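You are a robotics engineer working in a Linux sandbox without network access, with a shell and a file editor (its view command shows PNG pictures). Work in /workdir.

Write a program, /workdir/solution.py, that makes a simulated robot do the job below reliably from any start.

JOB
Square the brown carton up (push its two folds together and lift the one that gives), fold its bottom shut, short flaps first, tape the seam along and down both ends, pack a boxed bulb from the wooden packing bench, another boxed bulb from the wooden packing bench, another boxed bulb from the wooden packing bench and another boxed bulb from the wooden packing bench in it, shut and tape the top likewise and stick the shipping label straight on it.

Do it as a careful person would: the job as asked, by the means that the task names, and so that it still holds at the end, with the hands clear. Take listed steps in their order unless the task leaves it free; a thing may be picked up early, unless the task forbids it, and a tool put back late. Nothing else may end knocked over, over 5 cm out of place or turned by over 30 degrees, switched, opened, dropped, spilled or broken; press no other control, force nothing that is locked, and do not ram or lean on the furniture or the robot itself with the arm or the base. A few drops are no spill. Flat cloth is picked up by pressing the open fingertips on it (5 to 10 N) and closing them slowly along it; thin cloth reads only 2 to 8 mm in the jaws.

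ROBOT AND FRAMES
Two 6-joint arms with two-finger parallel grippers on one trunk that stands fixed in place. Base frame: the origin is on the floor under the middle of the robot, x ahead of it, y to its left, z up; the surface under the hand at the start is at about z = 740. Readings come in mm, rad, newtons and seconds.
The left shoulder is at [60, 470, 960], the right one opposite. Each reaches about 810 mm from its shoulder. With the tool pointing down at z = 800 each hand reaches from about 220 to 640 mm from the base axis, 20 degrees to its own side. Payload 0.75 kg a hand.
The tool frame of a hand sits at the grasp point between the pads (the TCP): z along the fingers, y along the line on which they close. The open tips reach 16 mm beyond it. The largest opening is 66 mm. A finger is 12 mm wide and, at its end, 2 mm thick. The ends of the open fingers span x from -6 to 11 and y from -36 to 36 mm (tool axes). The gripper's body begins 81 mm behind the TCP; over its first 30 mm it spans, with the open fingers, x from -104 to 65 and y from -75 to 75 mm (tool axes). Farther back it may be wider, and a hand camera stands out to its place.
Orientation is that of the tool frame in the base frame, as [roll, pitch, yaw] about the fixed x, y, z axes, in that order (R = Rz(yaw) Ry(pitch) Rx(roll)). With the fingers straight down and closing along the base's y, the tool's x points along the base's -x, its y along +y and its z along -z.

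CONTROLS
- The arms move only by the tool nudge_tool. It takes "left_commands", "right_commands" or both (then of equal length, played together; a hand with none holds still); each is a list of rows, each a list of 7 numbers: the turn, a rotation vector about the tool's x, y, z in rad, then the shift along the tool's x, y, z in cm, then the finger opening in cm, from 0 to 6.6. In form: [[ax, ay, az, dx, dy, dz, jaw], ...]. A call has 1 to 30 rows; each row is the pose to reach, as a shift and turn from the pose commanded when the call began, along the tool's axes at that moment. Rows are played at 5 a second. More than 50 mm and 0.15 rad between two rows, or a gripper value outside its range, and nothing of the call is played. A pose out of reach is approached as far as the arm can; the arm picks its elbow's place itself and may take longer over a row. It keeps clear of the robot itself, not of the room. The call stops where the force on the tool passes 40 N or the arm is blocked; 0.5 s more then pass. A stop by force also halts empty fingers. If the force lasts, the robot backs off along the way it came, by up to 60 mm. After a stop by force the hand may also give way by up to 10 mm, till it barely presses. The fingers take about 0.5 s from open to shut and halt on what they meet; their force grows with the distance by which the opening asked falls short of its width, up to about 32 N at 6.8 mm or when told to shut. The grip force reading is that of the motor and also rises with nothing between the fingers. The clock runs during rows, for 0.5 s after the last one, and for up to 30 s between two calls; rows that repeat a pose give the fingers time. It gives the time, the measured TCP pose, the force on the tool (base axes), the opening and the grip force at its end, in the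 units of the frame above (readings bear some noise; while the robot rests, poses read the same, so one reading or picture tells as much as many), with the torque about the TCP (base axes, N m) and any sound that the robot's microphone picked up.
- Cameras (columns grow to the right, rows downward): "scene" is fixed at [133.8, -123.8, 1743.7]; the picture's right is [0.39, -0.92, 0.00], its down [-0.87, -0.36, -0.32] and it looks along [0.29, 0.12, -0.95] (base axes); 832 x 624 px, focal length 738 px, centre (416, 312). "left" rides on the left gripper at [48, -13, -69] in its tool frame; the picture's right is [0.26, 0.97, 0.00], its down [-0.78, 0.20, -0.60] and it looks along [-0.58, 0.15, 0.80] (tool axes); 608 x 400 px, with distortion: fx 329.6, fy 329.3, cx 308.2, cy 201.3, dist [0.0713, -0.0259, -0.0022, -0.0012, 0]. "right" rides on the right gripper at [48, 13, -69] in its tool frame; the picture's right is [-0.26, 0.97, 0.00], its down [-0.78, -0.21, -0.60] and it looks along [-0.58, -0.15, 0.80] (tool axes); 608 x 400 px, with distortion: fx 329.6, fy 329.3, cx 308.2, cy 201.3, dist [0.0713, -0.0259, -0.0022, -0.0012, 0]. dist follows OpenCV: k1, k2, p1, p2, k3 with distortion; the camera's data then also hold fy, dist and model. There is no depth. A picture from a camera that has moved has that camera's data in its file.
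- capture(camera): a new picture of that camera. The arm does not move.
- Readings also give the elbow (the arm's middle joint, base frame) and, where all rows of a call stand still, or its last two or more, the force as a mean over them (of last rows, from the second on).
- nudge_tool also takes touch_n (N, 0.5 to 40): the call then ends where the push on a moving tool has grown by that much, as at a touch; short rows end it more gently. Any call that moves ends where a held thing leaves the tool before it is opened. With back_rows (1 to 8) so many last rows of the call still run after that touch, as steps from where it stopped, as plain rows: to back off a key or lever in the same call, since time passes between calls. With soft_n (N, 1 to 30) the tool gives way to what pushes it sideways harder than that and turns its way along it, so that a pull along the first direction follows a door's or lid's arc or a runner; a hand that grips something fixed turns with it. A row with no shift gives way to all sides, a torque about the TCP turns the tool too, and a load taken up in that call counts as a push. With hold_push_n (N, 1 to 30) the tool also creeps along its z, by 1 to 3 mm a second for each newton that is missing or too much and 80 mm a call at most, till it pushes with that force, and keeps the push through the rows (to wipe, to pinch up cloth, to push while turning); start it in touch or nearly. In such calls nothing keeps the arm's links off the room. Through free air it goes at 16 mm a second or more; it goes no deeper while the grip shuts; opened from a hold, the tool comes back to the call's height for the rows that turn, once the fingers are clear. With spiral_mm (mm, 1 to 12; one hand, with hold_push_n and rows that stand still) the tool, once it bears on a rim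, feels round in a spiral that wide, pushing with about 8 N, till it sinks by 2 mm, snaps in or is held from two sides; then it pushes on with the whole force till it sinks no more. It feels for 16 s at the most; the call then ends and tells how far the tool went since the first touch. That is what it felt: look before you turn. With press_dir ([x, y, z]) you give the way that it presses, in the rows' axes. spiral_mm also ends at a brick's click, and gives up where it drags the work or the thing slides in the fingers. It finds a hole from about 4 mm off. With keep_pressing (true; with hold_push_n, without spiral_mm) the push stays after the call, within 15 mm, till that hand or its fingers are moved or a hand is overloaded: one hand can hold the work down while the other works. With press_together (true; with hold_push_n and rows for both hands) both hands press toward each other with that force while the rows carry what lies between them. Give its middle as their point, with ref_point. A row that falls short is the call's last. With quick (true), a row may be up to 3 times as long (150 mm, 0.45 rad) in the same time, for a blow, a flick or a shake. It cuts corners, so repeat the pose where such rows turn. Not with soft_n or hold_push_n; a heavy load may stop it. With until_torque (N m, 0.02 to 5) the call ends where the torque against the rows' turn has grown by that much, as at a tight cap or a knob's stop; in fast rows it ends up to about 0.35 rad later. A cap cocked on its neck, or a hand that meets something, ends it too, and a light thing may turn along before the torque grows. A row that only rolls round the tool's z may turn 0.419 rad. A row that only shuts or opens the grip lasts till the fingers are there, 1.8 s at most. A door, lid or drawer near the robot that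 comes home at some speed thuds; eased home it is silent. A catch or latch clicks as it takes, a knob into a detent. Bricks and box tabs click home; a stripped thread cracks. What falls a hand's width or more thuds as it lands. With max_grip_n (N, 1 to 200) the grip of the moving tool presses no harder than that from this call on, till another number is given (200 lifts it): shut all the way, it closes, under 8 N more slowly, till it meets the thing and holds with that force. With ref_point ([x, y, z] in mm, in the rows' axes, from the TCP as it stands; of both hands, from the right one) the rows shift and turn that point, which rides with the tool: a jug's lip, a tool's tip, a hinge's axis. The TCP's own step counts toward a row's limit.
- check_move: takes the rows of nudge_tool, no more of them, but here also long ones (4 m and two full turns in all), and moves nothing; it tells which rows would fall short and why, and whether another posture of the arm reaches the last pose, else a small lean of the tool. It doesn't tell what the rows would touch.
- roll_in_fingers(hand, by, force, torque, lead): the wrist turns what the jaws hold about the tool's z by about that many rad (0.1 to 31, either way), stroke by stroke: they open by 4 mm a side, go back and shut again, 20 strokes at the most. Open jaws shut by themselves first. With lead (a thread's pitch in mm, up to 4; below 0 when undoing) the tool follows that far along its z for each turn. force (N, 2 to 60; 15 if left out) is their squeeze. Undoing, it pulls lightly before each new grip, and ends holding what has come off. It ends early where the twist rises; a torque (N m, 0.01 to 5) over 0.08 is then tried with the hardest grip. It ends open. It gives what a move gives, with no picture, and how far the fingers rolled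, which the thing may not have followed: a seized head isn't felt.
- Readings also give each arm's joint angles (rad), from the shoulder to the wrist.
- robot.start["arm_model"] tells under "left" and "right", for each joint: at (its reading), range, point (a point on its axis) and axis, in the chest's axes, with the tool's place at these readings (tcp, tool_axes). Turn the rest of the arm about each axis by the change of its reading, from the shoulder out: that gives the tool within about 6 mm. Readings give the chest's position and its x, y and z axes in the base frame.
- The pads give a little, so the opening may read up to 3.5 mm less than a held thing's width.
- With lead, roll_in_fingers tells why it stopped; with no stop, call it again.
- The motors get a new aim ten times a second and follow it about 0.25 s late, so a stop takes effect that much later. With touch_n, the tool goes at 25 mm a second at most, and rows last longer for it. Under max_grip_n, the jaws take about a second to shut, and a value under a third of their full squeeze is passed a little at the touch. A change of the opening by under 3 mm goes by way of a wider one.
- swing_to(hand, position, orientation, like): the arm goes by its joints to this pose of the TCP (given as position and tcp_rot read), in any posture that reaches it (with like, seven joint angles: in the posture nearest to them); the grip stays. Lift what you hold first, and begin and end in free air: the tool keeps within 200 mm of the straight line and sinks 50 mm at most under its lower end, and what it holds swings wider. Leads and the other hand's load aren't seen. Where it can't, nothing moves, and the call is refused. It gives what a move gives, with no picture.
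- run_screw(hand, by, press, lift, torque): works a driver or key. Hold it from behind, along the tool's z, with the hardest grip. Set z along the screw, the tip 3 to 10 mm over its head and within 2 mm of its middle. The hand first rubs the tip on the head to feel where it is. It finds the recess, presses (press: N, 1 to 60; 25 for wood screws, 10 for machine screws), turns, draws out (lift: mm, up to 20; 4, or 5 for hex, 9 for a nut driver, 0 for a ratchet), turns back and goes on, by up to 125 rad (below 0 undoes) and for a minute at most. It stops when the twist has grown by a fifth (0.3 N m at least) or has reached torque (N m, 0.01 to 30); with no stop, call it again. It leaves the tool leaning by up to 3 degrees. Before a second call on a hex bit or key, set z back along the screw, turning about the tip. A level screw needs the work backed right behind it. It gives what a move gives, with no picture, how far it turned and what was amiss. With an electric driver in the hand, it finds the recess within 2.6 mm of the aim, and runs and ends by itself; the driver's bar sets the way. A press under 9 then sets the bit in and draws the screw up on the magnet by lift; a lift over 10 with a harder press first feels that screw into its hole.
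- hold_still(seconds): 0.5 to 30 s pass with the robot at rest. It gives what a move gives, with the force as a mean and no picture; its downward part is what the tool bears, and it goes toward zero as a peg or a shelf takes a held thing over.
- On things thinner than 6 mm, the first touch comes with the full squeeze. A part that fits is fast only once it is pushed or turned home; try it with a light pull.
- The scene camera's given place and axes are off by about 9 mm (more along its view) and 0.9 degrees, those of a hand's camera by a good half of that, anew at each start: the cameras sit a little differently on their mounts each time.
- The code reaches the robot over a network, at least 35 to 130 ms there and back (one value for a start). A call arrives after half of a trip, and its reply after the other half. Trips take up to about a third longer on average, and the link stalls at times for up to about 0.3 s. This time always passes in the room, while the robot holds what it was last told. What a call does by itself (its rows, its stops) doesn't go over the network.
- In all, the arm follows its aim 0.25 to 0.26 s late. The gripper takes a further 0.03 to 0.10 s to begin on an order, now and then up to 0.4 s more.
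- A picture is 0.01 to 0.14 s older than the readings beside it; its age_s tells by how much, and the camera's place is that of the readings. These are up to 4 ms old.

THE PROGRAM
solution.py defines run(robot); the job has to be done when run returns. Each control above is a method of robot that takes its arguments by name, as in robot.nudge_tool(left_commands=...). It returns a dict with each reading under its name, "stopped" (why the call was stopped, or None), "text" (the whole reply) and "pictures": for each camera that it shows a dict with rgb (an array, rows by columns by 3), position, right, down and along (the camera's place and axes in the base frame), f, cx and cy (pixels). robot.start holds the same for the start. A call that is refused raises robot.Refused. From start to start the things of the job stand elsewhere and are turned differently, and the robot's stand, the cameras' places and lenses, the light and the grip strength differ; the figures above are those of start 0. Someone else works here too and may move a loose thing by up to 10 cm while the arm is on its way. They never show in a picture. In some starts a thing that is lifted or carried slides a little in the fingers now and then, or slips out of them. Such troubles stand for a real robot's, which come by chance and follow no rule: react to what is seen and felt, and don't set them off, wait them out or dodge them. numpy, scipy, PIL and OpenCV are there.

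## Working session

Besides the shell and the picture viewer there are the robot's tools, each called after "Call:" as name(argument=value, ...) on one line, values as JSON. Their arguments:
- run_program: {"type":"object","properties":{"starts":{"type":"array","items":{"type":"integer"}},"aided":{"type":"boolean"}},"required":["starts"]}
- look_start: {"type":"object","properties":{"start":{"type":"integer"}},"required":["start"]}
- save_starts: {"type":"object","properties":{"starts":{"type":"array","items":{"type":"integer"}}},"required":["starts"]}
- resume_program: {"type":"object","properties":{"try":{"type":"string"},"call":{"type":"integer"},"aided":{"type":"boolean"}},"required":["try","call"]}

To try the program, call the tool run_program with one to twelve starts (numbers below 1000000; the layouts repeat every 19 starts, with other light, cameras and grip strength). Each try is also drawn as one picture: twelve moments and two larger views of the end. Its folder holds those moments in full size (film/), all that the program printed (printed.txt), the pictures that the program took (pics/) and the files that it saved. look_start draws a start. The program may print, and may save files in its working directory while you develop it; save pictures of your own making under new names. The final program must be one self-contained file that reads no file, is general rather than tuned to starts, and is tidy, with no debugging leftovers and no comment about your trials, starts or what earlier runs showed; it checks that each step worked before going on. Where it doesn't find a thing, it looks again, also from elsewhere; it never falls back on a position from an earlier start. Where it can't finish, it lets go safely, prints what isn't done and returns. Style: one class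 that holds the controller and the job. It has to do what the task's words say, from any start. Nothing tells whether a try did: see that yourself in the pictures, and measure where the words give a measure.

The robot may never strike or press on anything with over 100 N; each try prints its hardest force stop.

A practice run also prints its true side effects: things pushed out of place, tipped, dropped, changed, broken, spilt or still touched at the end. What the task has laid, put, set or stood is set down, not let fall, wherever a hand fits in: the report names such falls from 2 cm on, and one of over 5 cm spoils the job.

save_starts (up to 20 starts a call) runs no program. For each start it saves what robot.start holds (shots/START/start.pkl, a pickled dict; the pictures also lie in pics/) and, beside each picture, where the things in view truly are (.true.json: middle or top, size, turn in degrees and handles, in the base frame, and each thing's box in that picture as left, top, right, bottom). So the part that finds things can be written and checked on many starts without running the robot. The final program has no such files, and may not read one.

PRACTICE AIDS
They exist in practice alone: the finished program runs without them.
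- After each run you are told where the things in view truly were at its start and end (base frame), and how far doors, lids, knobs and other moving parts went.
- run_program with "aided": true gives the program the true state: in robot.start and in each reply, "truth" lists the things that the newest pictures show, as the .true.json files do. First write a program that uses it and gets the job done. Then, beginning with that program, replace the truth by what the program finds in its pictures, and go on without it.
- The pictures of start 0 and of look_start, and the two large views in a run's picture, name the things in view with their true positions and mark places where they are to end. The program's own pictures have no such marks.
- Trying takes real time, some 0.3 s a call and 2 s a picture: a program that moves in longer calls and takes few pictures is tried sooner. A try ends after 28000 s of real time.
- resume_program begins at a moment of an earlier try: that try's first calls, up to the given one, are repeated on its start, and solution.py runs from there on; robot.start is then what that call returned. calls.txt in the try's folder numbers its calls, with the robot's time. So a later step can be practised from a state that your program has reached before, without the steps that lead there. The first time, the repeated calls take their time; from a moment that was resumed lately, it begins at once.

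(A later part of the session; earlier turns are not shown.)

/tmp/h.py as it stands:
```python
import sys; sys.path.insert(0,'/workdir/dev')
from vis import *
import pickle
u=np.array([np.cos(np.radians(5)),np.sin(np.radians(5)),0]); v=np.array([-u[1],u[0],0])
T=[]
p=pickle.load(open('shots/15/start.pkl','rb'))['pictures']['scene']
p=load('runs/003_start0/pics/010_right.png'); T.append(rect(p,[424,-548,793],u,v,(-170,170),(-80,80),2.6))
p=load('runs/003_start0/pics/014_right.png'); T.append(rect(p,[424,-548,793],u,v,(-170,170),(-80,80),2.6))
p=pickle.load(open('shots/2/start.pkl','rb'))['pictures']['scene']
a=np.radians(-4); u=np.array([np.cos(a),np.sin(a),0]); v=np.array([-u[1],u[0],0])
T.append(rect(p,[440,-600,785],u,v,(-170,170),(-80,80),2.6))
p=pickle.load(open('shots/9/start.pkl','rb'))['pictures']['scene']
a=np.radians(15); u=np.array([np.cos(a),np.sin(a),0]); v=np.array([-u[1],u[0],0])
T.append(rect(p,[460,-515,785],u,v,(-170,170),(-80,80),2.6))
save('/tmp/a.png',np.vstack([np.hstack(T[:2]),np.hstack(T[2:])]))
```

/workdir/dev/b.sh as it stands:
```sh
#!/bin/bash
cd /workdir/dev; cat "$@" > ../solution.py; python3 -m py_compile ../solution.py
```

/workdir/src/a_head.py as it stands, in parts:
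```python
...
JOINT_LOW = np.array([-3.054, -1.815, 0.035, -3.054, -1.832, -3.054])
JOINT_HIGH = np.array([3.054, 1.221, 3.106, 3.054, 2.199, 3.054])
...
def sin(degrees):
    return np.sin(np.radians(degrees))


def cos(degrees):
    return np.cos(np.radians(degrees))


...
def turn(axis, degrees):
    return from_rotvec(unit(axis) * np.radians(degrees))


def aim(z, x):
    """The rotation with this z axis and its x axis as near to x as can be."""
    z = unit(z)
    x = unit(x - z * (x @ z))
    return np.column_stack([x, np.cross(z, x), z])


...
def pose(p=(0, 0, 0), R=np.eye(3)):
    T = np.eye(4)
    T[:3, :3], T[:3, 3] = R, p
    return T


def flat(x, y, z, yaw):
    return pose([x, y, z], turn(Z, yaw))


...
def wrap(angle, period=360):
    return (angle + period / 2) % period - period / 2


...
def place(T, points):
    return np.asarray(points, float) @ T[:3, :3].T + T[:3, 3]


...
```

```bash
cd /workdir; cat src/d_job.py src/h.py src/b.sh; cat src/t1.py
```

```text
    # ------------------------------------------------------------------ moving the carton

    def park(self, *hands):
        self.swing({h: pose([300, 420 * SIDE[h], 1000], DOWN) for h in hands or HANDS})

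    def on_end_wall(self, hand, carton, hold, gap=0, force=0):
        """The goal of a hand whose open fingertips press on its end wall of the carton."""
        spot, lean, pitch = hold
        out = SIDE[hand] * Y
        R = aim(-out * cos(pitch) - lean * sin(pitch), -lean)
        point = spot + out * (HALF[1] + CARD / 2 + 6 * sin(pitch) + gap)
        return goal(carton @ tips_at(point, R), carton[:3, :3] @ -out * force, OPEN)

    def carry(self, path, hold):
        """Clamp the carton between the hands by its end walls and take it along a path of poses."""
        def hands(carton, gap=0, force=0, up=0):
            return lambda h: self.on_end_wall(h, shifted(carton, up * Z), hold, gap, force)

        self.swing({h: hands(path[0], 35, up=70)(h)[0] for h in HANDS}, jaw=OPEN)
        self.together(hands(path[0], 25))
        self.together(hands(path[0], 2), hands(path[0], 0, SQUEEZE), speed=40)
        self.together(*[hands(carton, 0, SQUEEZE) for carton in path[1:-1]], speed=90, spin=0.4)
        self.together(hands(path[-1], 0, SQUEEZE, -2), hands(path[-1], 0, 0, -1), hands(path[-1], 15), speed=30)
        self.together(hands(path[-1], 25), hands(path[-1], 35, up=70))

    def shift_carton(self, to):
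        start = self.carton
        path = [shifted(blend(start, to, t), 14 * Z) for t in np.linspace(0, 1, 5)]
        self.carry([start, *path, to], (10 * Z, Z, 55))
        self.carton = to

    def station(self):
        """Where the gun can reach down both ends of the carton."""
        return flat(0.7 * self.near_edge + 197, -128, self.carton[2, 3], 53)

    # ------------------------------------------------------------------ the tape gun

    def gun_reach(self):
        """The grasp on the lying gun's handle, twisted a little if the wrist would be at its stop."""
        for twist in sorted(range(-12, 13, 2), key=abs):
            grasp = self.gun @ gun_grasp(0) @ pose(R=turn(Z, twist))
            if solve("right", grasp, 0.04) is not None:
                return grasp
        raise RuntimeError("the tape gun is out of reach")

    def take_gun(self):
        grasp = self.gun_reach()
        self.swing({"right": shifted(grasp, 130 * Z)}, jaw=50)
        self.move("right", grasp, speed=80)
        self.grip("right", 0)
        self.load["right"] = GUN_WEIGHT / 2, np.zeros(3)
        self.move("right", shifted(grasp, 190 * Z), speed=60)
        self.held = gun_grasp(GUN_HANG)
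        self.load["right"] = GUN_WEIGHT, place(inverse(self.held), GUN_MASS_CENTRE)
        self.move("right", shifted(grasp, 270 * Z))

    def roller(self, y, z, lean, force=(0, 0)):
        """The goal that has the roller at (y, z) in the carton's middle plane, pushing with force.

        The push pries the handle round in the fingers, so the hand turns ahead by as much.
        """
        gun = self.carton @ pose([0, y, z], aim(-X, -Y * cos(lean) - Z * sin(lean)))
        T, wrench, jaw = goal(gun @ self.held, self.carton[:3, 1:3] @ force, point=gun[:3, 3])
        pry = turn(gun[:3, 2], GRIP_GIVE * (wrench[3:] @ gun[:3, 2]))
        return pose(T[:3, 3], pry @ T[:3, :3]), wrench, jaw

    def on_top(self, x, y, heading, camera, up=0, force=0):
        """The goal of the left hand with its open fingertips on the shut flaps."""
        back = cos(heading) * X + sin(heading) * Y
        R = aim(-back * cos(55) - Z * sin(55), camera * Z)
        return goal(self.carton @ tips_at([x, y, TOP + 3 + up], R), -force * Z, OPEN)

    def run_tape(self):
        """Roll one strip up the far end, along the seam and down the near end."""
        end, low, r = HALF[1] + CARD / 2, TOP - TAPE_LEG, ROLLER_RADIUS

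        self.swing({"right": self.roller(-end - 45, TOP + 10, 96)[0]})
        self.measure_gun()
        relaxed = self.opening("right")
        self.move("right", self.roller(-end - 35, low, 96), speed=60)
        inward = (WALL_PRESS, 0)
        self.move("right", self.roller(-end - r, low, 96), self.roller(-end - r, low, 96, inward), speed=25, spin=0.15)
        self.move("right", self.roller(-end - r, TOP - 10, 96, inward), speed=25)
        self.check()
        self.move("right", self.roller(-end - r, TOP + 2, 80, inward), speed=25, spin=0.15)
        self.check()
        for rise in range(0, 22, 3):
            self.move("right", self.roller(-end - 6, TOP + r - 3 + rise, 78, (WALL_PRESS - 2, 0)), speed=8, spin=0.05)
            if self.opening("right") < relaxed + 0.4:
                break
        self.check()
        press = (0, -TOP_PRESS)
        self.move("right", self.roller(-end + 25, TOP + r, 80, press), speed=20)
        self.check(1)
        self.move("right", self.roller(-60, TOP + r, 80, press), speed=35)
        self.move("left", self.on_top(0, 70, 90, -1), self.on_top(0, 70, 90, -1, 50), speed=60)
        self.swing({"left": self.on_top(90, 90, 0, 1, 50)[0]})
        self.move("left", self.on_top(60, 78, 0, 1, 15), speed=80)
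        self.move("left", self.on_top(60, 78, 0, 1), self.on_top(60, 78, 0, 1, force=12), speed=30)
        self.check(1)
        self.move("right", self.roller(end - 10, TOP + r, 78, press), speed=35)
        self.check(1)
        self.move("right", self.roller(end + 6, TOP + r, 76, press), speed=8)
        self.check()
        inward = (-WALL_PRESS, 0)
        self.move("right", self.roller(end + r + 4, TOP + 2, 76), self.roller(end + r + 4, TOP, 40), speed=30, spin=0.25)
        self.check()
        self.move("right", self.roller(end + r + 3, TOP - 8, 40), self.roller(end + r, TOP - 8, 40, inward), speed=15, spin=0.15)
        self.check()
        self.move("right", self.roller(end + r, low, 40, inward), speed=25)
        self.check()
        self.move("right", self.roller(end + r, low, 58, inward), spin=0.2)
        self.check()
        self.move("right", self.roller(end + r + 30, low, 58), self.roller(end + r + 30, TOP + 70, 70), speed=50)
        self.move("left", self.on_top(60, 78, 0, 1), self.on_top(60, 78, 0, 1, 60), speed=60)
        self.park("left")
        self.move("right", self.roller(-end - 40, TOP + 60, 80))

    def put_gun_back(self):
        """Set the gun's nose down where it lay, then lower the handle about it."""
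        nose = pose([ROLLER_RADIUS, 0, -29])
        hang = np.degrees(np.arctan2(self.held[0, 2], -self.held[2, 2]))

        def leaning(angle, up=0):
            gun = self.gun @ nose @ pose(R=turn(Y, angle)) @ inverse(nose)
            return pose(place(gun, self.held[:3, 3]) + up * Z, self.gun_reach()[:3, :3])

        self.swing({"right": leaning(hang, 130)})
        self.move("right", leaning(hang, 15), speed=100)
        self.load["right"] = GUN_WEIGHT / 2, np.zeros(3)
        self.move("right", *[leaning(angle) for angle in np.linspace(hang, 0, 7)], speed=60)
        self.load["right"] = None
        self.grip("right", 50)
        self.move("right", leaning(0, 130), speed=100)


# ======================= development harness =======================
import pickle, os, sys, traceback
np.set_printoptions(precision=2,suppress=True,linewidth=200)
MOCK=os.getcwd().startswith('/tmp/mock')
_log=sys.stdout if MOCK else open('log.txt','w')
def say(*a): print(*a,file=_log,flush=True)
def f0(v): return '['+' '.join(str(int(round(float(x)))) for x in v)+']'
def hand_points(j):
    P=[]
    for z in (16,0,-25,-50,-80):
        for s in (1,-1):
            for x in (-6,min(6+(16-z)*.34,30)): P.append([x,s*(j/2+2+min((16-z)*.42,25)),z])
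    P+=[[x,y,z] for x in (-35,35) for y in (-75,-35,0,35,75) for z in (-81,-105)]
    P+=[[x,y,z] for x in (-104,-70) for y in (-25,25) for z in (-95,-135)]+[[65,y,z] for y in (-30,30) for z in (-69,-120)]
    P+=[[35*cos(a),35*sin(a),z] for a in range(0,360,60) for z in (-150,-200,-235)]
    return np.array(P)
def boxdist(T,half,P):
    d=np.abs(place(inverse(T),P))-half
    return (np.linalg.norm(np.maximum(d,0),axis=1)+np.minimum(d.max(1),0)).min()
class Dev(Packer):
    QUIET=False; WATCH=('brown carton','shipping label'); AIDED=False
    def __init__(s,robot):
        super().__init__(robot); s.truth={}; s.shown={}; s.states={}; s.tr=[]; s.note(robot.start); s.calls=0
    def keep(s,name=None):
        s.states[round(s.reply['time'],1)]=pickle.dumps({k:v for k,v in s.__dict__.items() if k not in('robot','reply','states','shown','tr','shots') and not k.startswith('_')})
        pickle.dump(s.states,open('states.pkl','wb'))
    def resume(s,name):
        S=pickle.load(open(f'/workdir/runs/{name}/states.pkl','rb')); s.states={k:v for k,v in S.items() if k<=s.reply['time']+.05}
        s.__dict__.update(pickle.loads(s.states[max(s.states)])); s.note(s.reply)
        if MOCK: s.robot.T=dict(s.sent); s.robot.q={h:solve(h,s.sent[h]) for h in HANDS}; s.reply=s.robot.reply()
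    def note(s,r):
        s.tr=r.get('truth',[])
        for t in s.tr:
            if t['name']!='boxed bulb': s.truth[t['name'].replace('brown carton ','')]=t
    def show(s):
        o=[]
        for t in s.tr:
            n=t['name'].replace('brown carton ','')
            if 'now' in t: o.append(f"{''.join(w[0] for w in n.split())}={t['now']:.0f}")
            elif n in s.WATCH: o.append(f"{n.split()[-1]}{f0(t['centre'])}y{t['yaw']:.0f}t{t['tilt']}")
        key=lambda x:x.split('=')[0].split('[')[0]; o=[x.replace('=-0','=0') for x in sorted(o)]
        new=[x for x in o if s.shown.get(key(x))!=x and key(x) not in('rw','bw')]; s.shown.update({key(x):x for x in o})
        if new and not MOCK: say('   T:',' '.join(new))
    def obstacles(s):
        return {}
    def play(s,steps,**kw):
        for h in steps[0]:
            for i,st in enumerate(steps):
                if solve(h,st[h][0]) is None: say('UNREACHABLE',h,i,len(steps),f0(st[h][0][:3,3]),st[h][0][:3,2],'wrist',np.linalg.norm(place(st[h][0],-200*Z)-[60,470*SIDE[h],960]).round()); break
        if MOCK:
            o=[]
            for h in steps[0]:
                Q=np.array([solve(h,st[h][0]) for st in steps if solve(h,st[h][0]) is not None]).reshape(-1,6)
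                if len(Q) and (np.abs(np.diff(Q,axis=0)).max(initial=0)>.5 or (Q-JOINT_LOW).min()<.12 or (JOINT_HIGH-Q).min()<.12 or Q[:,4].min()<.2 or Q[:,2].min()<.45): o.append(f'{h} joints {Q.min(0)} {Q.max(0)}')
                P=np.vstack([place(st[h][0],hand_points(st[h][2] if st[h][2] is not None else s.jaw[h])) for st in steps])
                for n,(T,half) in s.obstacles().items():
                    d=boxdist(T,np.array(half),P)
                    if d<8: o.append(f'{h} {n} {d:.0f}')
            if len(steps[0])==2 or True:
                d=min(np.linalg.norm(place(st.get('left',s.target['left'])[0],hand_points(66))[:,None]-place(st.get('right',s.target['right'])[0],hand_points(66)),axis=2).min() for st in steps)
                if d<35: o.append(f'hands {d:.0f}')
            if o: say('  !',s.where(),'; '.join(o))
        return super().play(steps,**kw)
    def where(s):
        st=[f for f in traceback.extract_stack() if f.name not in('play','follow','move','together','send','swing','where','grip','<module>','run','_run_code')]
        return f'{st[-1].name}:{st[-1].lineno}' if st else ''
    def send(s,rows,options):
        ok=super().send(rows,options); L=s.reply; s.note(L)
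        if not MOCK and not (s.QUIET and ok):
            say(f"t{L['time']:.1f} {s.where()} "+' | '.join(f"{h[0]} {f0(s.tool(h)[:3,3])} e{f0(s.tool(h)[:3,3]-s.aimed(h)[:3,3])} F{f0(L[h+'_ft_force'])} j{L[h+'_opening']}" for h in rows[0]))
            s.show()
        if L['stopped']: say('   STOP',L['stopped'][:120])
        for l in L['text'].split('\n'):
            if l and l!=L["stopped"] and not l.startswith(('left_','right_','time','chest','left joints allow','right joints allow','stops so far')): say('   >>',l[:200])
        s.keep(); return ok
    def cap(s,c='scene'):
        r=s.robot.capture(camera=c); s.note(r); s.show(); return r['pictures'][c]
    def true_carton(s):
        if MOCK: return s.carton
        s.cap(); l,r=(np.array(s.truth[n+' wall']['centre']) for n in HANDS); d=l-r; c=(l+r)/2
        yaw=np.degrees(np.arctan2(d[1],d[0]))-90
        return flat(*c,wrap(yaw-yaw_of(s.carton),180)+yaw_of(s.carton))
    def true_gun(s):
        t=s.truth['red tape gun']; T=s.tool('right')
        mk=lambda x:pose(x[3:],turn(X,x[2])@turn(Z,x[1])@gun_grasp(x[0])[:3,:3])
        def f(x):
            G=T@inverse(mk(x))
            return np.r_[place(G,[-142,51,0])-t['centre'],place(G,HANDLE)-t['handles'][0],np.degrees(np.arccos(G[2,2]))-t['tilt'],x[2]*.3,(x[4]-33)*.2]
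        r=least_squares(f,[60,0,0,-180,34,0])
        return mk(r.x),r.x
    def measure_gun(s):
        if MOCK: return
        s.cap(); s.held,x=s.true_gun(); say('   gun in hand',x)
    def check(s,top=0):
        if MOCK: return
        B=s.true_carton(); H,x=s.true_gun(); G=inverse(B)@s.tool('right')@inverse(H)
        say('   c',f0(place(inverse(s.carton),B[:3,3])),round(yaw_of(B)-yaw_of(s.carton),1),'roller',f0(G[:3,3]),'hang,pry,twist',f0(x[:3]),'at',f0(H[:3,3]),'lean',round(np.degrees(np.arctan2(-G[2,0],-G[1,0]))))
        if top and G[2,3]<62: raise RuntimeError('roller not on top')
HANDLE=np.array([-236,34,0])
def run(robot):
    s=Dev(robot)
    try: go(s)
    except RuntimeError as e: say('ABORT',e); say(traceback.format_exc()[-600:]); print('ABORT',e)
def camT(h):
    g=SIDE[h]; R=np.column_stack([[.26*g,.97,0],[-.78,.2*g,-.6],[-.58,.15*g,.8]]); U,_,V=np.linalg.svd(R)
    return pose([48,-13*g,-69],U@V)
def _view(s,h,eye,target):
    z=unit(np.array(target,float)-eye); R=aim(z,np.cross(Z,z))
    for a in sorted(range(-180,180,15),key=abs):
        T=pose(eye,R@turn(Z,a))@inverse(camT(h))
        if solve(h,T,.1) is not None: s.swing({h:T},jaw=66); return s.cap(h)
    say('no view')
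Dev.view=_view
#!/bin/bash
cd /workdir/src; cat a_head.py b_ctrl.py $(ls c_*.py 2>/dev/null) d_job.py h.py "$@" > ../solution.py; python3 -m py_compile ../solution.py
def go(s):
    s.resume('055_start10'); end,low,r=121.75,3,11.5
    s.carton=s.carton@pose([3,0,0]); s.QUIET=True; s.heard=[]
    s.move("right", s.roller(end + r + 3, TOP - 6, 36),speed=15); F=2.6
    for z in (54,42,30,18,6):
        s.move("right", s.roller(end + r, z, 36, (-F,0)), speed=20, spin=0.15)
        for k in range(5):
            if z<54 or s.heard or MOCK: break
            F+=.5; s.heard=[]; s.move("right", s.roller(end + r, z, 36, (-F,0)), speed=20, spin=0.15); say('F',F,s.opening('right'),s.reply['right_ft_force'])
        say(F,z,s.opening('right'),s.reply['right_ft_force']); s.check()
    s.move("right", s.roller(end + r, 3, 58, (-3,0)), spin=0.2); s.check()
    s.move("right", s.roller(end + r + 30, low, 58), s.roller(end + r + 30, TOP + 70, 70), speed=50)
    s.move("left", s.on_top(60, 78, 0, 1), s.on_top(60, 78, 0, 1, 60), speed=60); s.park('left')
    s.move("right", s.roller(-end - 40, TOP + 60, 80))
    s.view('left',place(s.carton,[-60,260,130]),place(s.carton,[0,120,30]))
```

```bash
cd /workdir; cat dev/lib.py | sed -n 1,400p
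```

```text
import numpy as np, cv2, time, pickle, os
from scipy.spatial.transform import Rotation as Rot
np.set_printoptions(precision=2,suppress=True,linewidth=200)
HANDS=('left','right')
X,Y,Z=np.eye(3)
rad=np.radians
def unit(v):
    v=np.asarray(v,float); return v/np.linalg.norm(v)
def turn(axis,deg): return Rot.from_rotvec(unit(axis)*rad(deg)).as_matrix()
def pose(p=(0,0,0),R=np.eye(3)):
    T=np.eye(4); T[:3,:3]=R; T[:3,3]=p; return T
def inv(T): return pose(-T[:3,:3].T@T[:3,3],T[:3,:3].T)
def at(T,p): return np.asarray(p,float)@T[:3,:3].T+T[:3,3]
def aim(z,x):
    z=unit(z); x=np.asarray(x,float); x=unit(x-z*(x@z))
    return np.column_stack([x,np.cross(z,x),z])
def rotvec(R): return Rot.from_matrix(R).as_rotvec()
def blend(A,B,t):
    return pose(A[:3,3]+(B[:3,3]-A[:3,3])*t, A[:3,:3]@Rot.from_rotvec(rotvec(A[:3,:3].T@B[:3,:3])*t).as_matrix())
DOWN=aim(-Z,-X)
LO=np.array([-3.054,-1.815,.035,-3.054,-1.832,-3.054]); HI=np.array([3.054,1.221,3.106,3.054,2.199,3.054])
def ik(h,T):
    s=-1 if h=='left' else 1
    w=T[:3,3]-199.7*T[:3,2]-np.array([60,-470*s,960.])
    a=np.arctan2(w[1],w[0]); r=np.hypot(w[0],w[1]); d=np.linalg.norm(w)
    L1=np.hypot(59.55,300); b=np.arctan2(59.55,300)
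    c=(d*d-L1*L1-300**2)/(2*L1*300)
    if abs(c)>1: return []
    e=np.arccos(c)
    q1=np.arctan2(r,w[2])-np.arctan2(300*np.sin(e),L1+300*np.cos(e))-b; q2=e+b
    M=(turn(Z,np.degrees(a))@turn(Y,np.degrees(q1+q2))).T@T[:3,:3]
    out=[]
    for f in (1,-1):
        q4=f*np.arccos(np.clip(M[2,2],-1,1)); q3=np.arctan2(f*M[1,2],f*M[0,2]); q5=np.arctan2(f*M[2,1],-f*M[2,0])
        q=np.array([s*a,q1,q2,s*q3,q4,s*q5])
        if (q>LO).all() and (q<HI).all(): out.append(q)
    return out
_log=open('log.txt','w') if os.getcwd().find('/dev')<0 and os.getcwd()!='/workdir' else None
def say(*a):
    if _log: print(*a,file=_log,flush=True)
    else: print(*a)
class Abort(Exception): pass
def run(robot):
    try: go(robot)
    except Abort: print('ABORT')
class Base:
    def __init__(s,robot):
        s.r=robot; s.last=robot.start; s.truth={}; s.rec=[]
        s.cmd={h:s.now(h) for h in HANDS}
        s.jaw={h:(66. if s.last[h+'_opening']>63 else 0.) for h in HANDS}
        s.note(s.last)
    def keep(s):
        s.states=getattr(s,'states',{})
        s.states[round(s.last['time'],1)]=pickle.dumps({k:v for k,v in s.__dict__.items() if k not in('r','last','rec','states','shown','tr')})
        pickle.dump(s.rec,open('rec.pkl','wb')); pickle.dump(s.states,open('states.pkl','wb'))
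    def resume(s,name):
        s.states=pickle.load(open(f'/workdir/runs/{name}/states.pkl','rb'))
        s.states={k:v for k,v in s.states.items() if k<=s.last['time']+.05}
        s.__dict__.update(pickle.loads(s.states[max(s.states)])); s.note(s.last)
    def note(s,r):
        s.tr=r.get('truth',[])
        for t in s.tr:
            if t['name']!='boxed bulb': s.truth[t['name'].replace('brown carton ','')]=t
    def now(s,h): return pose(s.last[h+'_position'],Rot.from_euler('xyz',s.last[h+'_tcp_rot']).as_matrix())
    def dense(s,h,way,speed,spin):
        out=[]; A=s.cmd[h]
        for B in way:
            n=int(np.ceil(max(np.linalg.norm(B[:3,3]-A[:3,3])/(speed*.2),np.linalg.norm(rotvec(A[:3,:3].T@B[:3,:3]))/(spin*.2),1e-6)))
            out+=[blend(A,B,k/n) for k in range(1,n+1)]; A=B
        return out
    def play(s,tracks,jaw=None,**kw):
        s.jaw.update(jaw or {})
        n=max(len(t) for t in tracks.values())
        tracks={h:list(t)+[t[-1]]*(n-len(t)) for h,t in tracks.items()}
        for i in range(0,n,30):
            args={}
            for h,t in tracks.items():
                I=inv(s.cmd[h]); rows=[]
                for T in t[i:i+30]:
                    D=I@T; rows.append([float(v) for v in (*rotvec(D[:3,:3]),*(D[:3,3]/10),s.jaw[h]/10)])
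                args[h+'_commands']=rows
            s.last=s.r.nudge_tool(**args,**kw); s.note(s.last)
            for h,t in tracks.items(): s.cmd[h]=s.now(h) if s.last['stopped'] or h+' hand out of reach' in s.last['text'] else t[min(i+29,n-1)]
            far='hand out of reach' in s.last['text']
            s.log(tracks); s.rec.append(({h:s.cmd[h].copy() for h in HANDS},{k:v for k,v in s.last.items() if k!='pictures'})); s.keep()
            if far or (s.last['stopped'] and 'touch_n' not in kw and not getattr(s,'lax',0)): raise Abort
            if s.last['stopped']: return False
        return True
    def log(s,tracks):
        L=s.last
        for h in tracks:
            N=s.now(h); C=s.cmd[h]
            say(f"t{L['time']:.1f} {h[0]} p{N[:3,3].round(0)} e{(N[:3,3]-C[:3,3]).round(0)} F{np.array(L[h+'_ft_force']).round(0)} j{L[h+'_opening']}".replace('. ',' ').replace('.]',']').replace('  ',' ').replace('  ',' ').replace('[ ','['))
        s.show()
        if L['stopped']: say('   STOP',L['stopped'][:80])
        for l in L['text'].split('\n'):
            if l!=L["stopped"] and not l.startswith(('left_','right_','time','chest','left joints allow','right joints allow','stops so far')): say('   >>',l[:200])
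    def move(s,h,*way,jaw=None,speed=180,spin=.7,**kw):
        return s.play({h:s.dense(h,way,speed,spin)},None if jaw is None else {h:jaw},**kw)
    def both(s,l,r,jaw=None,speed=180,spin=.7,**kw):
        return s.play({'left':s.dense('left',l,speed,spin),'right':s.dense('right',r,speed,spin)},jaw,**kw)
    def q(s,h): return joints(s.last,h)
    def swing(s,h,T,jaw=None,sign=1,speed=250,spin=.7):
        qs=[q for q in ik(h,T) if q[4]*sign>0]; q1=qs[0]
        q0=min(ik(h,s.cmd[h]),key=lambda q:np.abs(q-s.q(h)).sum())
        way=[fk(h,q0+(q1-q0)*t)[0] for t in np.linspace(0,1,200)[1:]]
        cost=np.cumsum([max(np.linalg.norm(A[:3,3]-B[:3,3])/speed,np.linalg.norm(rotvec(A[:3,:3].T@B[:3,:3]))/spin,np.abs(q1-q0).max()/200/1.0)/.19 for A,B in zip([s.cmd[h]]+way,way)])
        n=int(np.ceil(cost[-1])); idx=np.minimum(np.searchsorted(cost,np.arange(1,n+1)*cost[-1]/n),len(way)-1)
        return s.play({h:[way[i] for i in idx]},None if jaw is None else {h:jaw})
    def grip(s,h,jaw,**kw): return s.play({h:[s.cmd[h]]*3},{h:jaw},**kw)
    def cap(s,c='scene',show=True):
        r=s.r.capture(camera=c); s.note(r)
        if show: s.show()
        s.pics=getattr(s,'pics',0)+1
        return r['pictures'][c]
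    def show(s):
        o=[]
        for t in s.tr:
            n=t['name'].replace('brown carton ','')
            if 'now' in t: o.append(f"{''.join(w[0] for w in n.split())}={t['now']:.0f}")
            elif n in('brown carton','red tape gun','shipping label'): o.append(f"{n.split()[-1]}{[int(v) for v in t['centre']]} y{t['yaw']:.0f} t{t['tilt']}")
            
        key=lambda x:x.split('=')[0].split('[')[0]; s.shown=getattr(s,'shown',{}); o=[x.replace('=-0','=0') for x in sorted(o)]
        new=[x for x in o if s.shown.get(key(x))!=x and key(x) not in('rw','bw')]; s.shown.update({key(x):x for x in o})
        if new: say('   T:',' '.join(new))

def tip(p,R): return pose(np.array(p,float)-16*R[:,2],R)
def sh(T,d): 
    T=T.copy(); T[:3,3]+=d; return T
def fk(h,q):
    s=-1 if h=='left' else 1
    T=pose([60,-470*s,960.]); P=[]; A=[]
    for qi,ax,off in zip(q,(s*Z,Y,Y,s*Z,Y,s*Z),([0,0,0],[59.55,0,300],[0,0,200],[0,0,100],[0,0,104.7],[0,0,95])):
        P.append(T[:3,3]); A.append(T[:3,:3]@ax)
        T=T@pose(R=Rot.from_rotvec(ax*qi).as_matrix())@pose(off)
    J=np.array([np.r_[np.cross(a,T[:3,3]-p)/1000,a] for p,a in zip(P,A)]).T
    return T,J
KP=np.array([68.,265,200,36,65,12])
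def joints(r,h): return np.delete(np.array(r[h+'_joint angles']),2)
def deflect(h,q,F,M=(0,0,0)):
    T,J=fk(h,q); d=J@(J.T@np.r_[F,M]/KP)
    return d[:3]*1000,d[3:]
def lean(T,d):
    return pose(T[:3,3]+d[0],Rot.from_rotvec(d[1]).as_matrix()@T[:3,:3])

def qof(s,h,T):
    qs=ik(h,T)
    return min(qs,key=lambda q:np.abs(q-s.q(h)).sum()) if qs else s.q(h)
def push(s,h,T,F): return lean(T,deflect(h,qof(s,h,T),np.array(F,float)))
def tipof(T): return T[:3,3]+16*T[:3,2]
def best(h,Ts,margin=.15):
    for T in Ts:
        if any(q[4]>.25 and (q>LO+margin).all() and (q<HI-margin).all() and q[2]>.5 for q in ik(h,T)): return T
SG={'left':1,'right':-1}
def side(sg,psi,roll):
    z=np.array([0,-sg*np.sin(rad(psi)),-np.cos(rad(psi))]); return turn(Y,roll)@aim(z,np.array([0,-sg,1.]))
def two(s,frames,speed=120,spin=.5,jaw=None,**kw):
    rows={h:[] for h in HANDS}; prev=s.cmd
    for f in frames:
        n=int(np.ceil(max(max(np.linalg.norm(f[h][:3,3]-prev[h][:3,3])/(speed*.2),np.linalg.norm(rotvec(f[h][:3,:3].T@prev[h][:3,:3]))/(spin*.2),1e-6) for h in HANDS)))
        for h in HANDS: rows[h]+=[blend(prev[h],f[h],k/n) for k in range(1,n+1)]
        prev=f
    return s.play(rows,None if jaw is None else dict.fromkeys(HANDS,jaw),**kw)
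def hold2(s,jaw,n=3,**kw): return s.play({h:[s.cmd[h]]*n for h in HANDS},dict.fromkeys(HANDS,jaw),**kw)
def box(s):
    l,r=(np.array(s.truth[n+' wall']['centre']) for n in HANDS); d=l-r
    return (l+r)/2,np.degrees(np.arctan2(d[1],d[0]))-90
def boxT(s):
    t=s.truth; l,r=(np.array(t[n+' wall']['centre']) for n in HANDS)
    a=np.array(t['left wall']['axis']); y=unit(l-r); x=-unit(a); y=unit(y-x*(x@y))
    return pose((l+r)/2,np.column_stack([x,y,np.cross(x,y)]))
BIAS={'left':np.array([0,7,7.]),'right':np.array([0,0,-1.])}
def rows(s,frames,**kw):
    # frames: list of ({hand:T},jaw); one row each
    args={}
    for h in frames[0][0]:
        I=inv(s.cmd[h]); args[h+'_commands']=[[float(v) for v in (*rotvec((I@f[h])[:3,:3]),*((I@f[h])[:3,3]/10),j/10)] for f,j in frames]
        s.cmd[h]=frames[-1][0][h]; s.jaw[h]=frames[-1][1]
    s.last=s.r.nudge_tool(**args,**kw); s.note(s.last); s.log(frames[0][0]); s.keep()
    if s.last['stopped']: raise Abort
def shut(s):
    def look():
        s.cap(); c,yaw=box(s); say('==',c,yaw); return pose(c+[4,0,52],turn(Z,yaw))
    def f(h,x,y,z,rho=0,psi=25,F=0,e=-1,j=66,Fx=0):
        sg=SG[h]; zt=np.array([0,-sg*np.cos(rad(psi)),-np.sin(rad(psi))]); Q=turn(zt,e*sg*rho)
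        return push(s,h,sh(B@tip(np.array([x,sg*y,z])+j/2*Q@(e*X),Q@aim(zt,Z)),BIAS[h]),[Fx,0,-F])
    both=lambda *a,**k:{h:f(h,*a,**k) for h in HANDS}
    for e in (-1,1):
        B=look()
        if e<0:
            arc=lambda a,r:both(-42,120-r*np.sin(rad(a))+4*np.cos(rad(a)),r*np.cos(rad(a))+3*np.sin(rad(a)),F=np.interp(a,[60,110],[0,4]))
            two(s,[both(-42,175,80),both(-42,145,55)],jaw=66)
            two(s,[arc(a,np.interp(a,[30,110],[62,38])) for a in range(0,111,10)],speed=60)
        else:
            two(s,[both(42,170,60,e=e),both(42,82,30,e=e),both(42,82,-8,e=e,F=4)],jaw=66,speed=80)
        tw=lambda r,j=66,F=4:both((42-r/5)*e,82,-2-8*(1-np.sin(rad(r))),r,F=F,j=j,e=e)
        two(s,[tw(r) for r in (25,50)])
        rows(s,[(tw(r,j),j) for r,j in zip(np.linspace(54,92,10),np.repeat((61,56,51,46,41),2))],max_grip_n=12)
        rows(s,[(tw(92,j),j) for j in np.repeat((36,31,26,21),2)])
        s.r.hold_still(seconds=5)
        rows(s,[(tw(92,j),j) for j in np.repeat((30,42,54,66),2)],max_grip_n=200)
        two(s,[both(22*e,86,24,92,e=e),both(22*e,175,36,92,e=e),both(22*e,180,60,0,e=e)],speed=100)
    B=look()
    def arc(h,a):
        e=-SG[h]; r=np.interp(a,[30,90],[62,50]); F=np.interp(a,[30,60,80,90],[0,5,6,10])
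        return f(h,e*(82-r*np.sin(rad(a))+3*np.cos(rad(a))),4,4+r*np.cos(rad(a))+2*np.sin(rad(a)),psi=45,e=e,F=F*np.sin(rad(a)),Fx=-e*F*np.cos(rad(a)))
    two(s,[{h:f(h,-SG[h]*75,y,110,psi=45,e=-SG[h]) for h in HANDS} for y in (150,4)]+[{h:arc(h,10) for h in HANDS}])
    two(s,[{h:arc(h,a) for h in HANDS} for a in range(20,91,10)],speed=50); s.r.hold_still(seconds=5)
    s.move('left',arc('left',60),f('left',-50,10,85,psi=45),f('left',-50,70,90,psi=45),speed=100)
    B=look()
    s.move('left',f('left',-38,70,80,psi=45,e=1),speed=100)
    s.move('left',f('left',-38,70,40,psi=45,e=1),f('left',-33,70,6,psi=45,F=12,e=1),speed=40)
    s.move('right',f('right',40,10,50,psi=45,e=1),f('right',0,200,80,psi=45)); look()
def gunR(d,phi):
    d=unit(d); u=-(d*np.cos(rad(phi))+Z*np.sin(rad(phi))); w=np.cross(Z,d)
    return np.column_stack([u,np.cross(w,u),w])
def held(beta): return pose([-200,34,0],turn(Y,-beta)@DOWN)
def gun_frame(t):
    R=turn(Z,t['yaw']); return pose(np.array(t['centre'])+R@[142,-51,0],R)
def gunT(s,p,phi,F=(0,0,0),beta=63,h='right',d=Y):
    G=pose(p,gunR(d,phi)); T=G@held(beta); F=np.array(F,float); g=np.array([0,0,3.7])
    M=(np.cross(G[:3,3]-T[:3,3],F)+np.cross(at(G,[-105,50,0])-T[:3,3],g))/1000
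    return lean(T,deflect(h,qof(s,h,T),F+g,M))
def roller(s,beta=63): return (s.now('right')@inv(held(beta)))[:3,3].round(0)
def camT(h):
    g=SG[h]; R=np.column_stack([[.26*g,.97,0],[-.78,.2*g,-.6],[-.58,.15*g,.8]]); U,_,V=np.linalg.svd(R)
    return pose([48,-13*g,-69],U@V)
def viewT(h,eye,target):
    z=unit(np.array(target,float)-eye); R=aim(z,np.cross(Z,z))
    return best(h,[pose(eye,R@turn(Z,a))@inv(camT(h)) for a in sorted(range(-180,180,15),key=abs)])
def view(s,h,eye,target):
    s.swing(h,viewT(h,eye,target),jaw=66); return s.cap(h)
```

```bash
cd /workdir; cat dev/e7.py; echo ------; cat dev/e5.py; echo ------; grep -n "^def run" -A70 runs/019*/solution.py | tail -80; ls runs | tail -60 | tr '\n' ' '
```

```text
def go(robot):
    s=Base(robot); s.resume('020_start10'); s.cap()
    c0,yaw0=box(s); say(c0,yaw0)
    def hands(c,yaw,roll,gap=0,F=0):
        B=pose(c,turn(Z,yaw)@turn(Y,roll))
        return {h:push(s,h,B@tip([0,sg*(122+gap),25],aim(-sg*Y,-X)),B[:3,1]*-sg*F) for h,sg in SG.items()}
    for h in HANDS:
        T=sh(hands(c0,yaw0,0,50)[h],[0,0,80]); say(ik(h,T),s.q(h))
        s.swing(h,T,jaw=66)
    two(s,[hands(c0,yaw0,0,25)]); two(s,[hands(c0,yaw0,0,0,8)],speed=30); s.cap()
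    c1=np.array([385,-10,876.])
    way=[]
    for r in range(0,91,10):
        t=r/90; c=c0+(c1-c0)*t; c[2]=740+136*np.sin(rad(r))+83*np.cos(rad(r))+50
        c[0]=min(c[0],541-136*np.cos(rad(r))-83*np.sin(rad(r)))
        way.append(hands(c,yaw0*(1-t),r,0,8))
    for w in way:
        two(s,[w]); s.cap(); I=inv(boxT(s)); say('      in box',[at(I,tipof(s.now(h))).round(0) for h in HANDS],[round(float(np.degrees(np.arcsin((I@s.now(h))[2,0])))) for h in HANDS])
    assert s.truth['brown carton']['tilt']>75
    two(s,[hands(c1+[0,0,-4],0,90,0,8)],speed=30); s.cap()
    two(s,[hands(c1,0,90,30)],speed=40); s.cap()
    two(s,[{h:sh(s.cmd[h],[0,SG[h]*30,170]) for h in HANDS}])
    s.cap()
    say('== short flaps')
    c,yaw=box(s); say(c,yaw); B=pose(c+[0,0,52],turn(Z,yaw))
    def fl(h,a,r=None):
        sg=SG[h]; tilt=np.interp(a,[0,70,120],[35,25,10]); r=np.interp(a,[60,110],[66,52])
        P=[15,sg*(120-r*np.sin(rad(a))+4*np.cos(rad(a))),r*np.cos(rad(a))+3*np.sin(rad(a))]
        return B@tip(P,turn(Y,-15)@turn(X,-sg*tilt)@DOWN)
    two(s,[{h:sh(fl(h,-25),[0,SG[h]*20,30]) for h in HANDS}]); two(s,[{h:fl(h,-25) for h in HANDS}],jaw=0)
    for rng in (range(-10,41,10),range(50,111,10)):
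        two(s,[{h:fl(h,a) for h in HANDS} for a in rng],speed=50)
    robot.hold_still(seconds=25)
    two(s,[{h:fl(h,a) for h in HANDS} for a in (90,70,50,30)],speed=50)
    two(s,[{h:sh(s.cmd[h],[-30,SG[h]*100,60]) for h in HANDS}])
    s.cap()
    say('== long flaps')
    c,yaw=box(s); say(c,yaw); B=pose(c+[0,0,56],turn(Z,yaw))
    def lf(h,a):
        sg=SG[h]; r=np.interp(a,[40,90],[66,58])
        P=[-sg*(80-r*np.sin(rad(a))+5*np.cos(rad(a))),sg*14,r*np.cos(rad(a))+3*np.sin(rad(a))]
        return B@tip(P,side(sg,45,-15))
    two(s,[{h:sh(lf(h,-25),[0,0,60]) for h in HANDS},{h:lf(h,-25) for h in HANDS}])
    for rng in ((-10,0,10),(20,30),(40,50),(60,70,80),(90,100)):
        two(s,[{h:lf(h,a) for h in HANDS} for a in rng],speed=40); s.cap()
------
def run(robot):
    s=Base(robot); s.resume('019_start10')
    A=np.array([385,82,s.zl]); B=np.array([385,82-240,s.zr+3.5])
    RL=aim([0,-np.tan(rad(42)),-1],-X)
    L=lambda F,d=0: push(s,'left',tip(A+[0,2+d,0],RL),[0,-F,-1.5])
    def Rr(th,F):
        tilt=np.interp(th,[0,20,85,160],[12,12,-18,-18]); xt=np.interp(th,[0,30,85],[0,0,28])
        R=turn(Y,-xt)@turn(X,tilt)@DOWN
        P=B+160*np.array([0,-np.cos(rad(th)),np.sin(rad(th))])+[0,0,3.5]
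        return push(s,'right',pose(P-R@[0,7,4],R),F)
    def diag(th,F):
        return F*unit([0,240+160*np.cos(rad(th)),-160*np.sin(rad(th))])+[0,0,-1]
    Fm=lambda th: np.interp(th,[0,12,40,90],[20,18,10,8])
    for ths in ((10,15,20,25,30),(35,40,45,50,55,60),(65,70,75,80,85,90)):
        s.play({'left':[L(diag(t,Fm(t))[1]) for t in np.repeat(ths,2)],'right':[Rr(t,diag(t,Fm(t))) for t in np.linspace(ths[0]-2.5,ths[-1],2*len(ths))]})
    s.cap()
    s.both([L(0)],[Rr(92,[0,4,-12])],speed=20)
    s.move('left',L(0,40),speed=50)
    s.move('left',sh(L(0,150),[0,0,80]))
    for ths in ((95,100,105,110),(115,120,125,130),(135,140,145,150,155)):
        s.move('right',*[Rr(t,[0,np.interp(t,[90,150],[4,2]),np.interp(t,[90,130],[-12,-6])]) for t in ths],speed=50)
    s.cap()
    for ths in ((145,135,125),(115,105),(95,85),(75,65)):
        s.move('right',*[Rr(t,[0,0,np.interp(t,[90,130],[-3,-3])]) for t in ths],speed=50)
    s.move('right',sh(s.cmd['right'],[0,-60,40]))
    s.cap()
------
148:def run(robot):
149-    s=Base(robot); s.resume('018_start10')
150-    back=s.cmd['left'].copy()
151-    R=turn(Z,-11)@DOWN; p=np.array([287,167,772.]); R2=turn(Z,90)@DOWN; q=np.array([347,380,776.])
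152-    s.move('left',sh(back,[0,0,100]),pose(p+[0,0,80],R),jaw=66,speed=240)
153-    s.move('left',pose(p,R),speed=120); s.grip('left',0,max_grip_n=8)
154-    s.move('left',pose(p+[0,0,70],R),pose(q+[0,0,70],R2),pose(q+[0,0,10],R2),speed=200)
155-    s.move('left',pose(q-[0,0,15],R2),touch_n=3); s.grip('left',62,max_grip_n=200)
156-    s.move('left',pose(q+[0,0,90],R2))
157-    s.move('left',sh(back,[0,0,100]),sh(back,[0,0,20]),jaw=0); s.move('left',sh(back,[0,0,-2]),speed=30)
158-    say('== squeeze')
159-    A=np.array([385,80,s.zl]); C=np.array([385,-320,s.zr+3])
160-    RL=aim([0,-np.tan(rad(42)),-1],-X); RR=aim([0,np.tan(rad(12)),-1],-X)
161-    L=lambda F,d=0: push(s,'left',tip(A+[0,2+d,0],RL),[0,-F,-1.5])
162-    Rr=lambda F,dz: push(s,'right',tip(C+[0,-4,dz],RR),[0,F,0])
163-    s.both([L(0)],[Rr(0,0)],speed=25)
164-    s.both([L(10)],[Rr(10,0)],speed=20)
165-    s.both([L(12)],[Rr(12,18)],speed=20)
166-    for F in (15,18,21,24,27,30):
167-        s.both([L(F)],[Rr(F,18)],speed=20); s.grip('left',0)
168-        if s.truth['left wall']['now']>4: break
169-    s.cap(); s.A=A; s.C=C; s.F=F; s.keep()
003_start0 004_start10 005_start0 006_start10 007_start10 008_start10 009_start10 010_start10 011_start10 012_start10 013_start10 014_start10 015_start10 016_start10 017_start10 018_start10 019_start10 020_start10 021_start10 022_start10 023_start10 024_start10 025_start10 026_start10 027_start10 028_start10 029_start10 030_start10 031_start10 032_start10 033_start10 034_start10 035_start10 036_start10 037_start10 038_start10 039_start10 040_start10 041_start10 042_start10 043_start10 044_start10 045_start10 046_start10 047_start10 048_start10 049_start0 049_start10 049_start16 049_start3 050_start0 050_start10 050_start3 051_start10 052_start10 053_start10 054_start10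 055_start10 056_start10 057_start10 
```

View /workdir/start0/pics/000_scene.png

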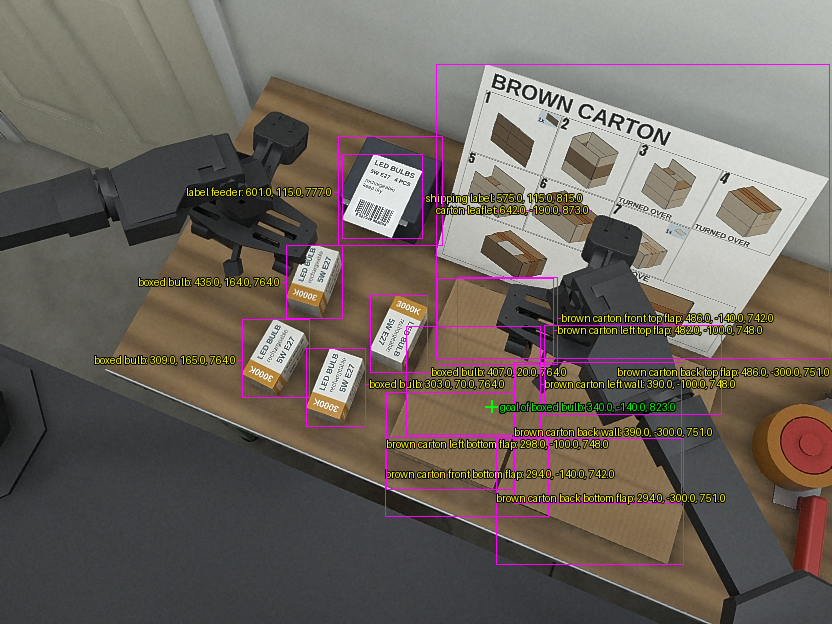

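```bash
mkdir -p /workdir/dev && cd /workdir/dev && cat > st.py <<'E'
import sys; sys.path.insert(0,'/workdir/src')
exec(open('/workdir/src/a_head.py').read())
np.set_printoptions(precision=2,suppress=True,linewidth=200)
def hp():
    P=[[x,y,z] for x in (-35,35) for y in (-75,0,75) for z in (-81,-105)]
    P+=[[x,y,z] for x in (-104,-70) for y in (-25,25) for z in (-95,-135)]+[[65,y,z] for y in (-30,30) for z in (-69,-120)]
    P+=[[38*cos(a),38*sin(a),z] for a in range(0,360,90) for z in (-150,-200,-238)]
    return np.array(P)
HP=hp()
GP=np.array([[-101+53*cos(a),60.5+53*sin(a),z] for a in range(0,360,45) for z in (-28,28)]+[[-12,30,-28],[-12,30,28]])
def ikv(T,side=-1):
    w=T[:,:3,3]-199.7*T[:,:3,2]-[60,470*side,960]; up=np.hypot(59.55,300); cr=np.arctan2(59.55,300)
    d=np.linalg.norm(w,axis=1); b=np.arccos(np.clip((d*d-up*up-9e4)/(600*up),-1,1)); hd=np.arctan2(w[:,1],w[:,0])
    l=np.arctan2(np.hypot(w[:,0],w[:,1]),w[:,2])-cr-np.arctan2(300*np.sin(b),up+300*np.cos(b))
    M=Rotation.from_euler('ZY',np.c_[hd,l+b+cr]).as_matrix().transpose(0,2,1)@T[:,:3,:3]
    return np.c_[-side*hd,l,b+cr,-side*np.arctan2(M[:,1,2],M[:,0,2]),np.arccos(np.clip(M[:,2,2],-1,1)),-side*np.arctan2(M[:,2,1],-M[:,2,0])],d
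W=[(-165,3,96),(-133,3,96),(-133,48,96),(-133,60,80),(-100,70,80),(-50,70,80),(0,70,80),(60,70,78),(125,70,76),(137,60,56),(137,58,36),(133,3,36),(133,3,58),(163,60,58)]
G0=np.array([pose([0,y,z],aim(-X,-Y*cos(l)-Z*sin(l))) for y,z,l in W])
def ev(x,y,yaw,H,branch,edge=240,dy=0):
    G=np.concatenate([flat(x,y,z,yaw)@G0 for z in (876,796)]); T=G@H
    q,d=ikv(T)
    if branch<0: q=q.copy(); q[:,3]=wrap(q[:,3]+np.pi,2*np.pi); q[:,4]*=-1; q[:,5]=wrap(q[:,5]+np.pi,2*np.pi)
    n=len(W); jump=max(np.abs(np.diff(q[:n],axis=0)).max(),np.abs(np.diff(q[n:],axis=0)).max())
    m={'lim':min((q-JOINT_LOW).min(),(JOINT_HIGH-q).min())*200,'reach':600-d.max(),'sing':(np.abs(q[:,4]).min()-.25)*200,'jump':(2-jump)*100}
    P=np.concatenate([(np.einsum('nij,pj->npi',T[:,:3,:3],HP)+T[:,None,:3,3]).reshape(-1,3),(np.einsum('nij,pj->npi',G[:,:3,:3],GP)+G[:,None,:3,3]).reshape(-1,3)])
    m['plat']=np.maximum(P[:,0]-160,P[:,2]-890).min(); m['post']=np.maximum(P[:,0]-60,np.abs(P[:,1])-60).min()
    m['leaf']=np.maximum(edge+305+(P[:,2]-740)*.358-P[:,0],P[:,2]-1005).min()
    C=place(flat(x,y,0,yaw),[[a,b,0] for a in(-82,82) for b in (-122,122)])
    m['foot']=min(C[:,0].min()-edge+30,edge+305-C[:,0].max()+20)
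    return m,q
def grasp(u,hang,flip): return pose([-u,34,-2],turn(Y,-hang)@aim(-Z,X if flip else -X))
if __name__=='__main__':
  for u,hang,flip in ((184,47,1),(184,65,0),(228,90,1),(228,90,0),(228,75,1),(228,105,1)):
    H=grasp(u,hang,flip)
    for br in (1,-1):
      for edge in (240,290):
        R=[]
        for x in range(edge+110,edge+211,25):
          for y in range(-380,60,40):
            for yaw in range(-180,180,10):
                m,q=ev(x,y,yaw,H,br,edge); R.append((min(m.values()),x,y,yaw,min(m,key=m.get)))
        R.sort(reverse=True); print(u,hang,flip,br,edge,[(round(r[0]),*r[1:]) for r in R[:4]])
E
time python3 st.py
```

```text
184 47 1 1 240 [(60, 400, -380, 10, 'plat'), (58, 400, -340, 10, 'reach'), (58, 350, -380, 0, 'foot'), (56, 375, -380, 0, 'reach')]
184 47 1 1 290 [(62, 425, -380, 10, 'sing'), (60, 450, -380, 10, 'sing'), (51, 425, -340, 10, 'reach'), (47, 400, -380, 0, 'reach')]
184 47 1 -1 240 [(-71, 400, -380, -30, 'reach'), (-72, 400, -340, 120, 'lim'), (-75, 350, -220, 130, 'reach'), (-76, 350, -180, 120, 'reach')]
184 47 1 -1 290 [(-71, 400, -380, -30, 'reach'), (-72, 400, -340, 120, 'lim'), (-75, 425, -260, 100, 'reach'), (-77, 425, -380, 110, 'reach')]
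184 65 0 1 240 [(-20, 350, -380, 120, 'reach'), (-25, 350, -380, 170, 'lim'), (-25, 350, -380, 130, 'lim'), (-27, 350, -380, 160, 'lim')]
184 65 0 1 290 [(-48, 400, -380, 160, 'lim'), (-50, 400, -340, 170, 'lim'), (-50, 400, -380, 150, 'reach'), (-52, 400, -300, -180, 'lim')]
184 65 0 -1 240 [(-109, 425, -260, 110, 'reach'), (-127, 375, -340, -30, 'reach'), (-127, 350, -140, 130, 'reach'), (-131, 450, -260, 110, 'reach')]
184 65 0 -1 290 [(-109, 425, -260, 110, 'reach'), (-124, 475, -340, 100, 'reach'), (-130, 475, -300, 100, 'reach'), (-131, 450, -260, 110, 'reach')]
228 90 1 1 240 [(-14, 400, -380, 30, 'lim'), (-19, 375, -380, 30, 'lim'), (-23, 425, -380, 30, 'lim'), (-23, 400, -300, 40, 'lim')]
228 90 1 1 290 [(-14, 400, -380, 30, 'lim'), (-23, 425, -380, 30, 'lim'), (-23, 400, -300, 40, 'lim'), (-24, 400, -340, 40, 'lim')]
228 90 1 -1 240 [(-396, 350, -20, -110, 'jump'), (-396, 375, -20, -110, 'jump'), (-396, 400, -20, -110, 'jump'), (-396, 350, 20, -100, 'jump')]
228 90 1 -1 290 [(-396, 475, -100, -120, 'jump'), (-396, 475, -140, -130, 'jump'), (-396, 400, -20, -110, 'jump'), (-396, 500, -140, -130, 'jump')]
228 90 0 1 240 [(5, 350, -380, 170, 'lim'), (3, 350, -340, -180, 'lim'), (-1, 350, -300, -170, 'lim'), (-2, 375, -380, 170, 'lim')]
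228 90 0 1 290 [(-15, 400, -380, -180, 'lim'), (-22, 400, -300, -170, 'lim'), (-24, 400, -340, -180, 'lim'), (-24, 425, -380, -180, 'lim')]
228 90 0 -1 240 [(-396, 425, -60, 30, 'jump'), (-396, 450, -100, 30, 'jump'), (-396, 375, -20, 40, 'jump'), (-396, 400, -60, 40, 'jump')]
228 90 0 -1 290 [(-396, 425, -60, 30, 'jump'), (-396, 500, -140, 20, 'jump'), (-396, 450, -100, 30, 'jump'), (-396, 500, -180, 20, 'jump')]
228 75 1 1 240 [(17, 400, -340, 30, 'post'), (17, 400, -380, 30, 'post'), (10, 425, -380, 20, 'lim'), (6, 400, -380, 20, 'lim')]
228 75 1 1 290 [(24, 425, -340, 30, 'reach'), (17, 425, -380, 30, 'reach'), (10, 425, -380, 20, 'lim'), (9, 450, -380, 20, 'reach')]
228 75 1 -1 240 [(-92, 375, -300, 130, 'lim'), (-93, 350, -260, 140, 'lim'), (-94, 400, -380, 120, 'lim'), (-96, 400, -340, 130, 'reach')]
228 75 1 -1 290 [(-94, 400, -380, 120, 'lim'), (-96, 400, -340, 130, 'reach'), (-100, 400, -340, 120, 'lim'), (-100, 400, -380, 130, 'lim')]
228 105 1 1 240 [(-40, 350, -380, 40, 'lim'), (-41, 350, -380, 70, 'lim'), (-42, 350, -380, 80, 'reach'), (-43, 350, -340, 70, 'lim')]
228 105 1 1 290 [(-51, 400, -380, 40, 'lim'), (-54, 400, -340, 40, 'lim'), (-56, 400, -380, 50, 'reach'), (-57, 400, -340, 50, 'reach')]
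228 105 1 -1 240 [(-182, 350, -180, 140, 'lim'), (-185, 425, -180, 130, 'reach'), (-188, 400, -140, 140, 'reach'), (-189, 350, -380, -90, 'reach')]
228 105 1 -1 290 [(-177, 500, -340, 110, 'reach'), (-183, 475, -260, 120, 'reach'), (-185, 425, -180, 130, 'reach'), (-188, 400, -140, 140, 'reach')]
real	0m19.115s
user	0m19.083s
sys	0m0.068s
```

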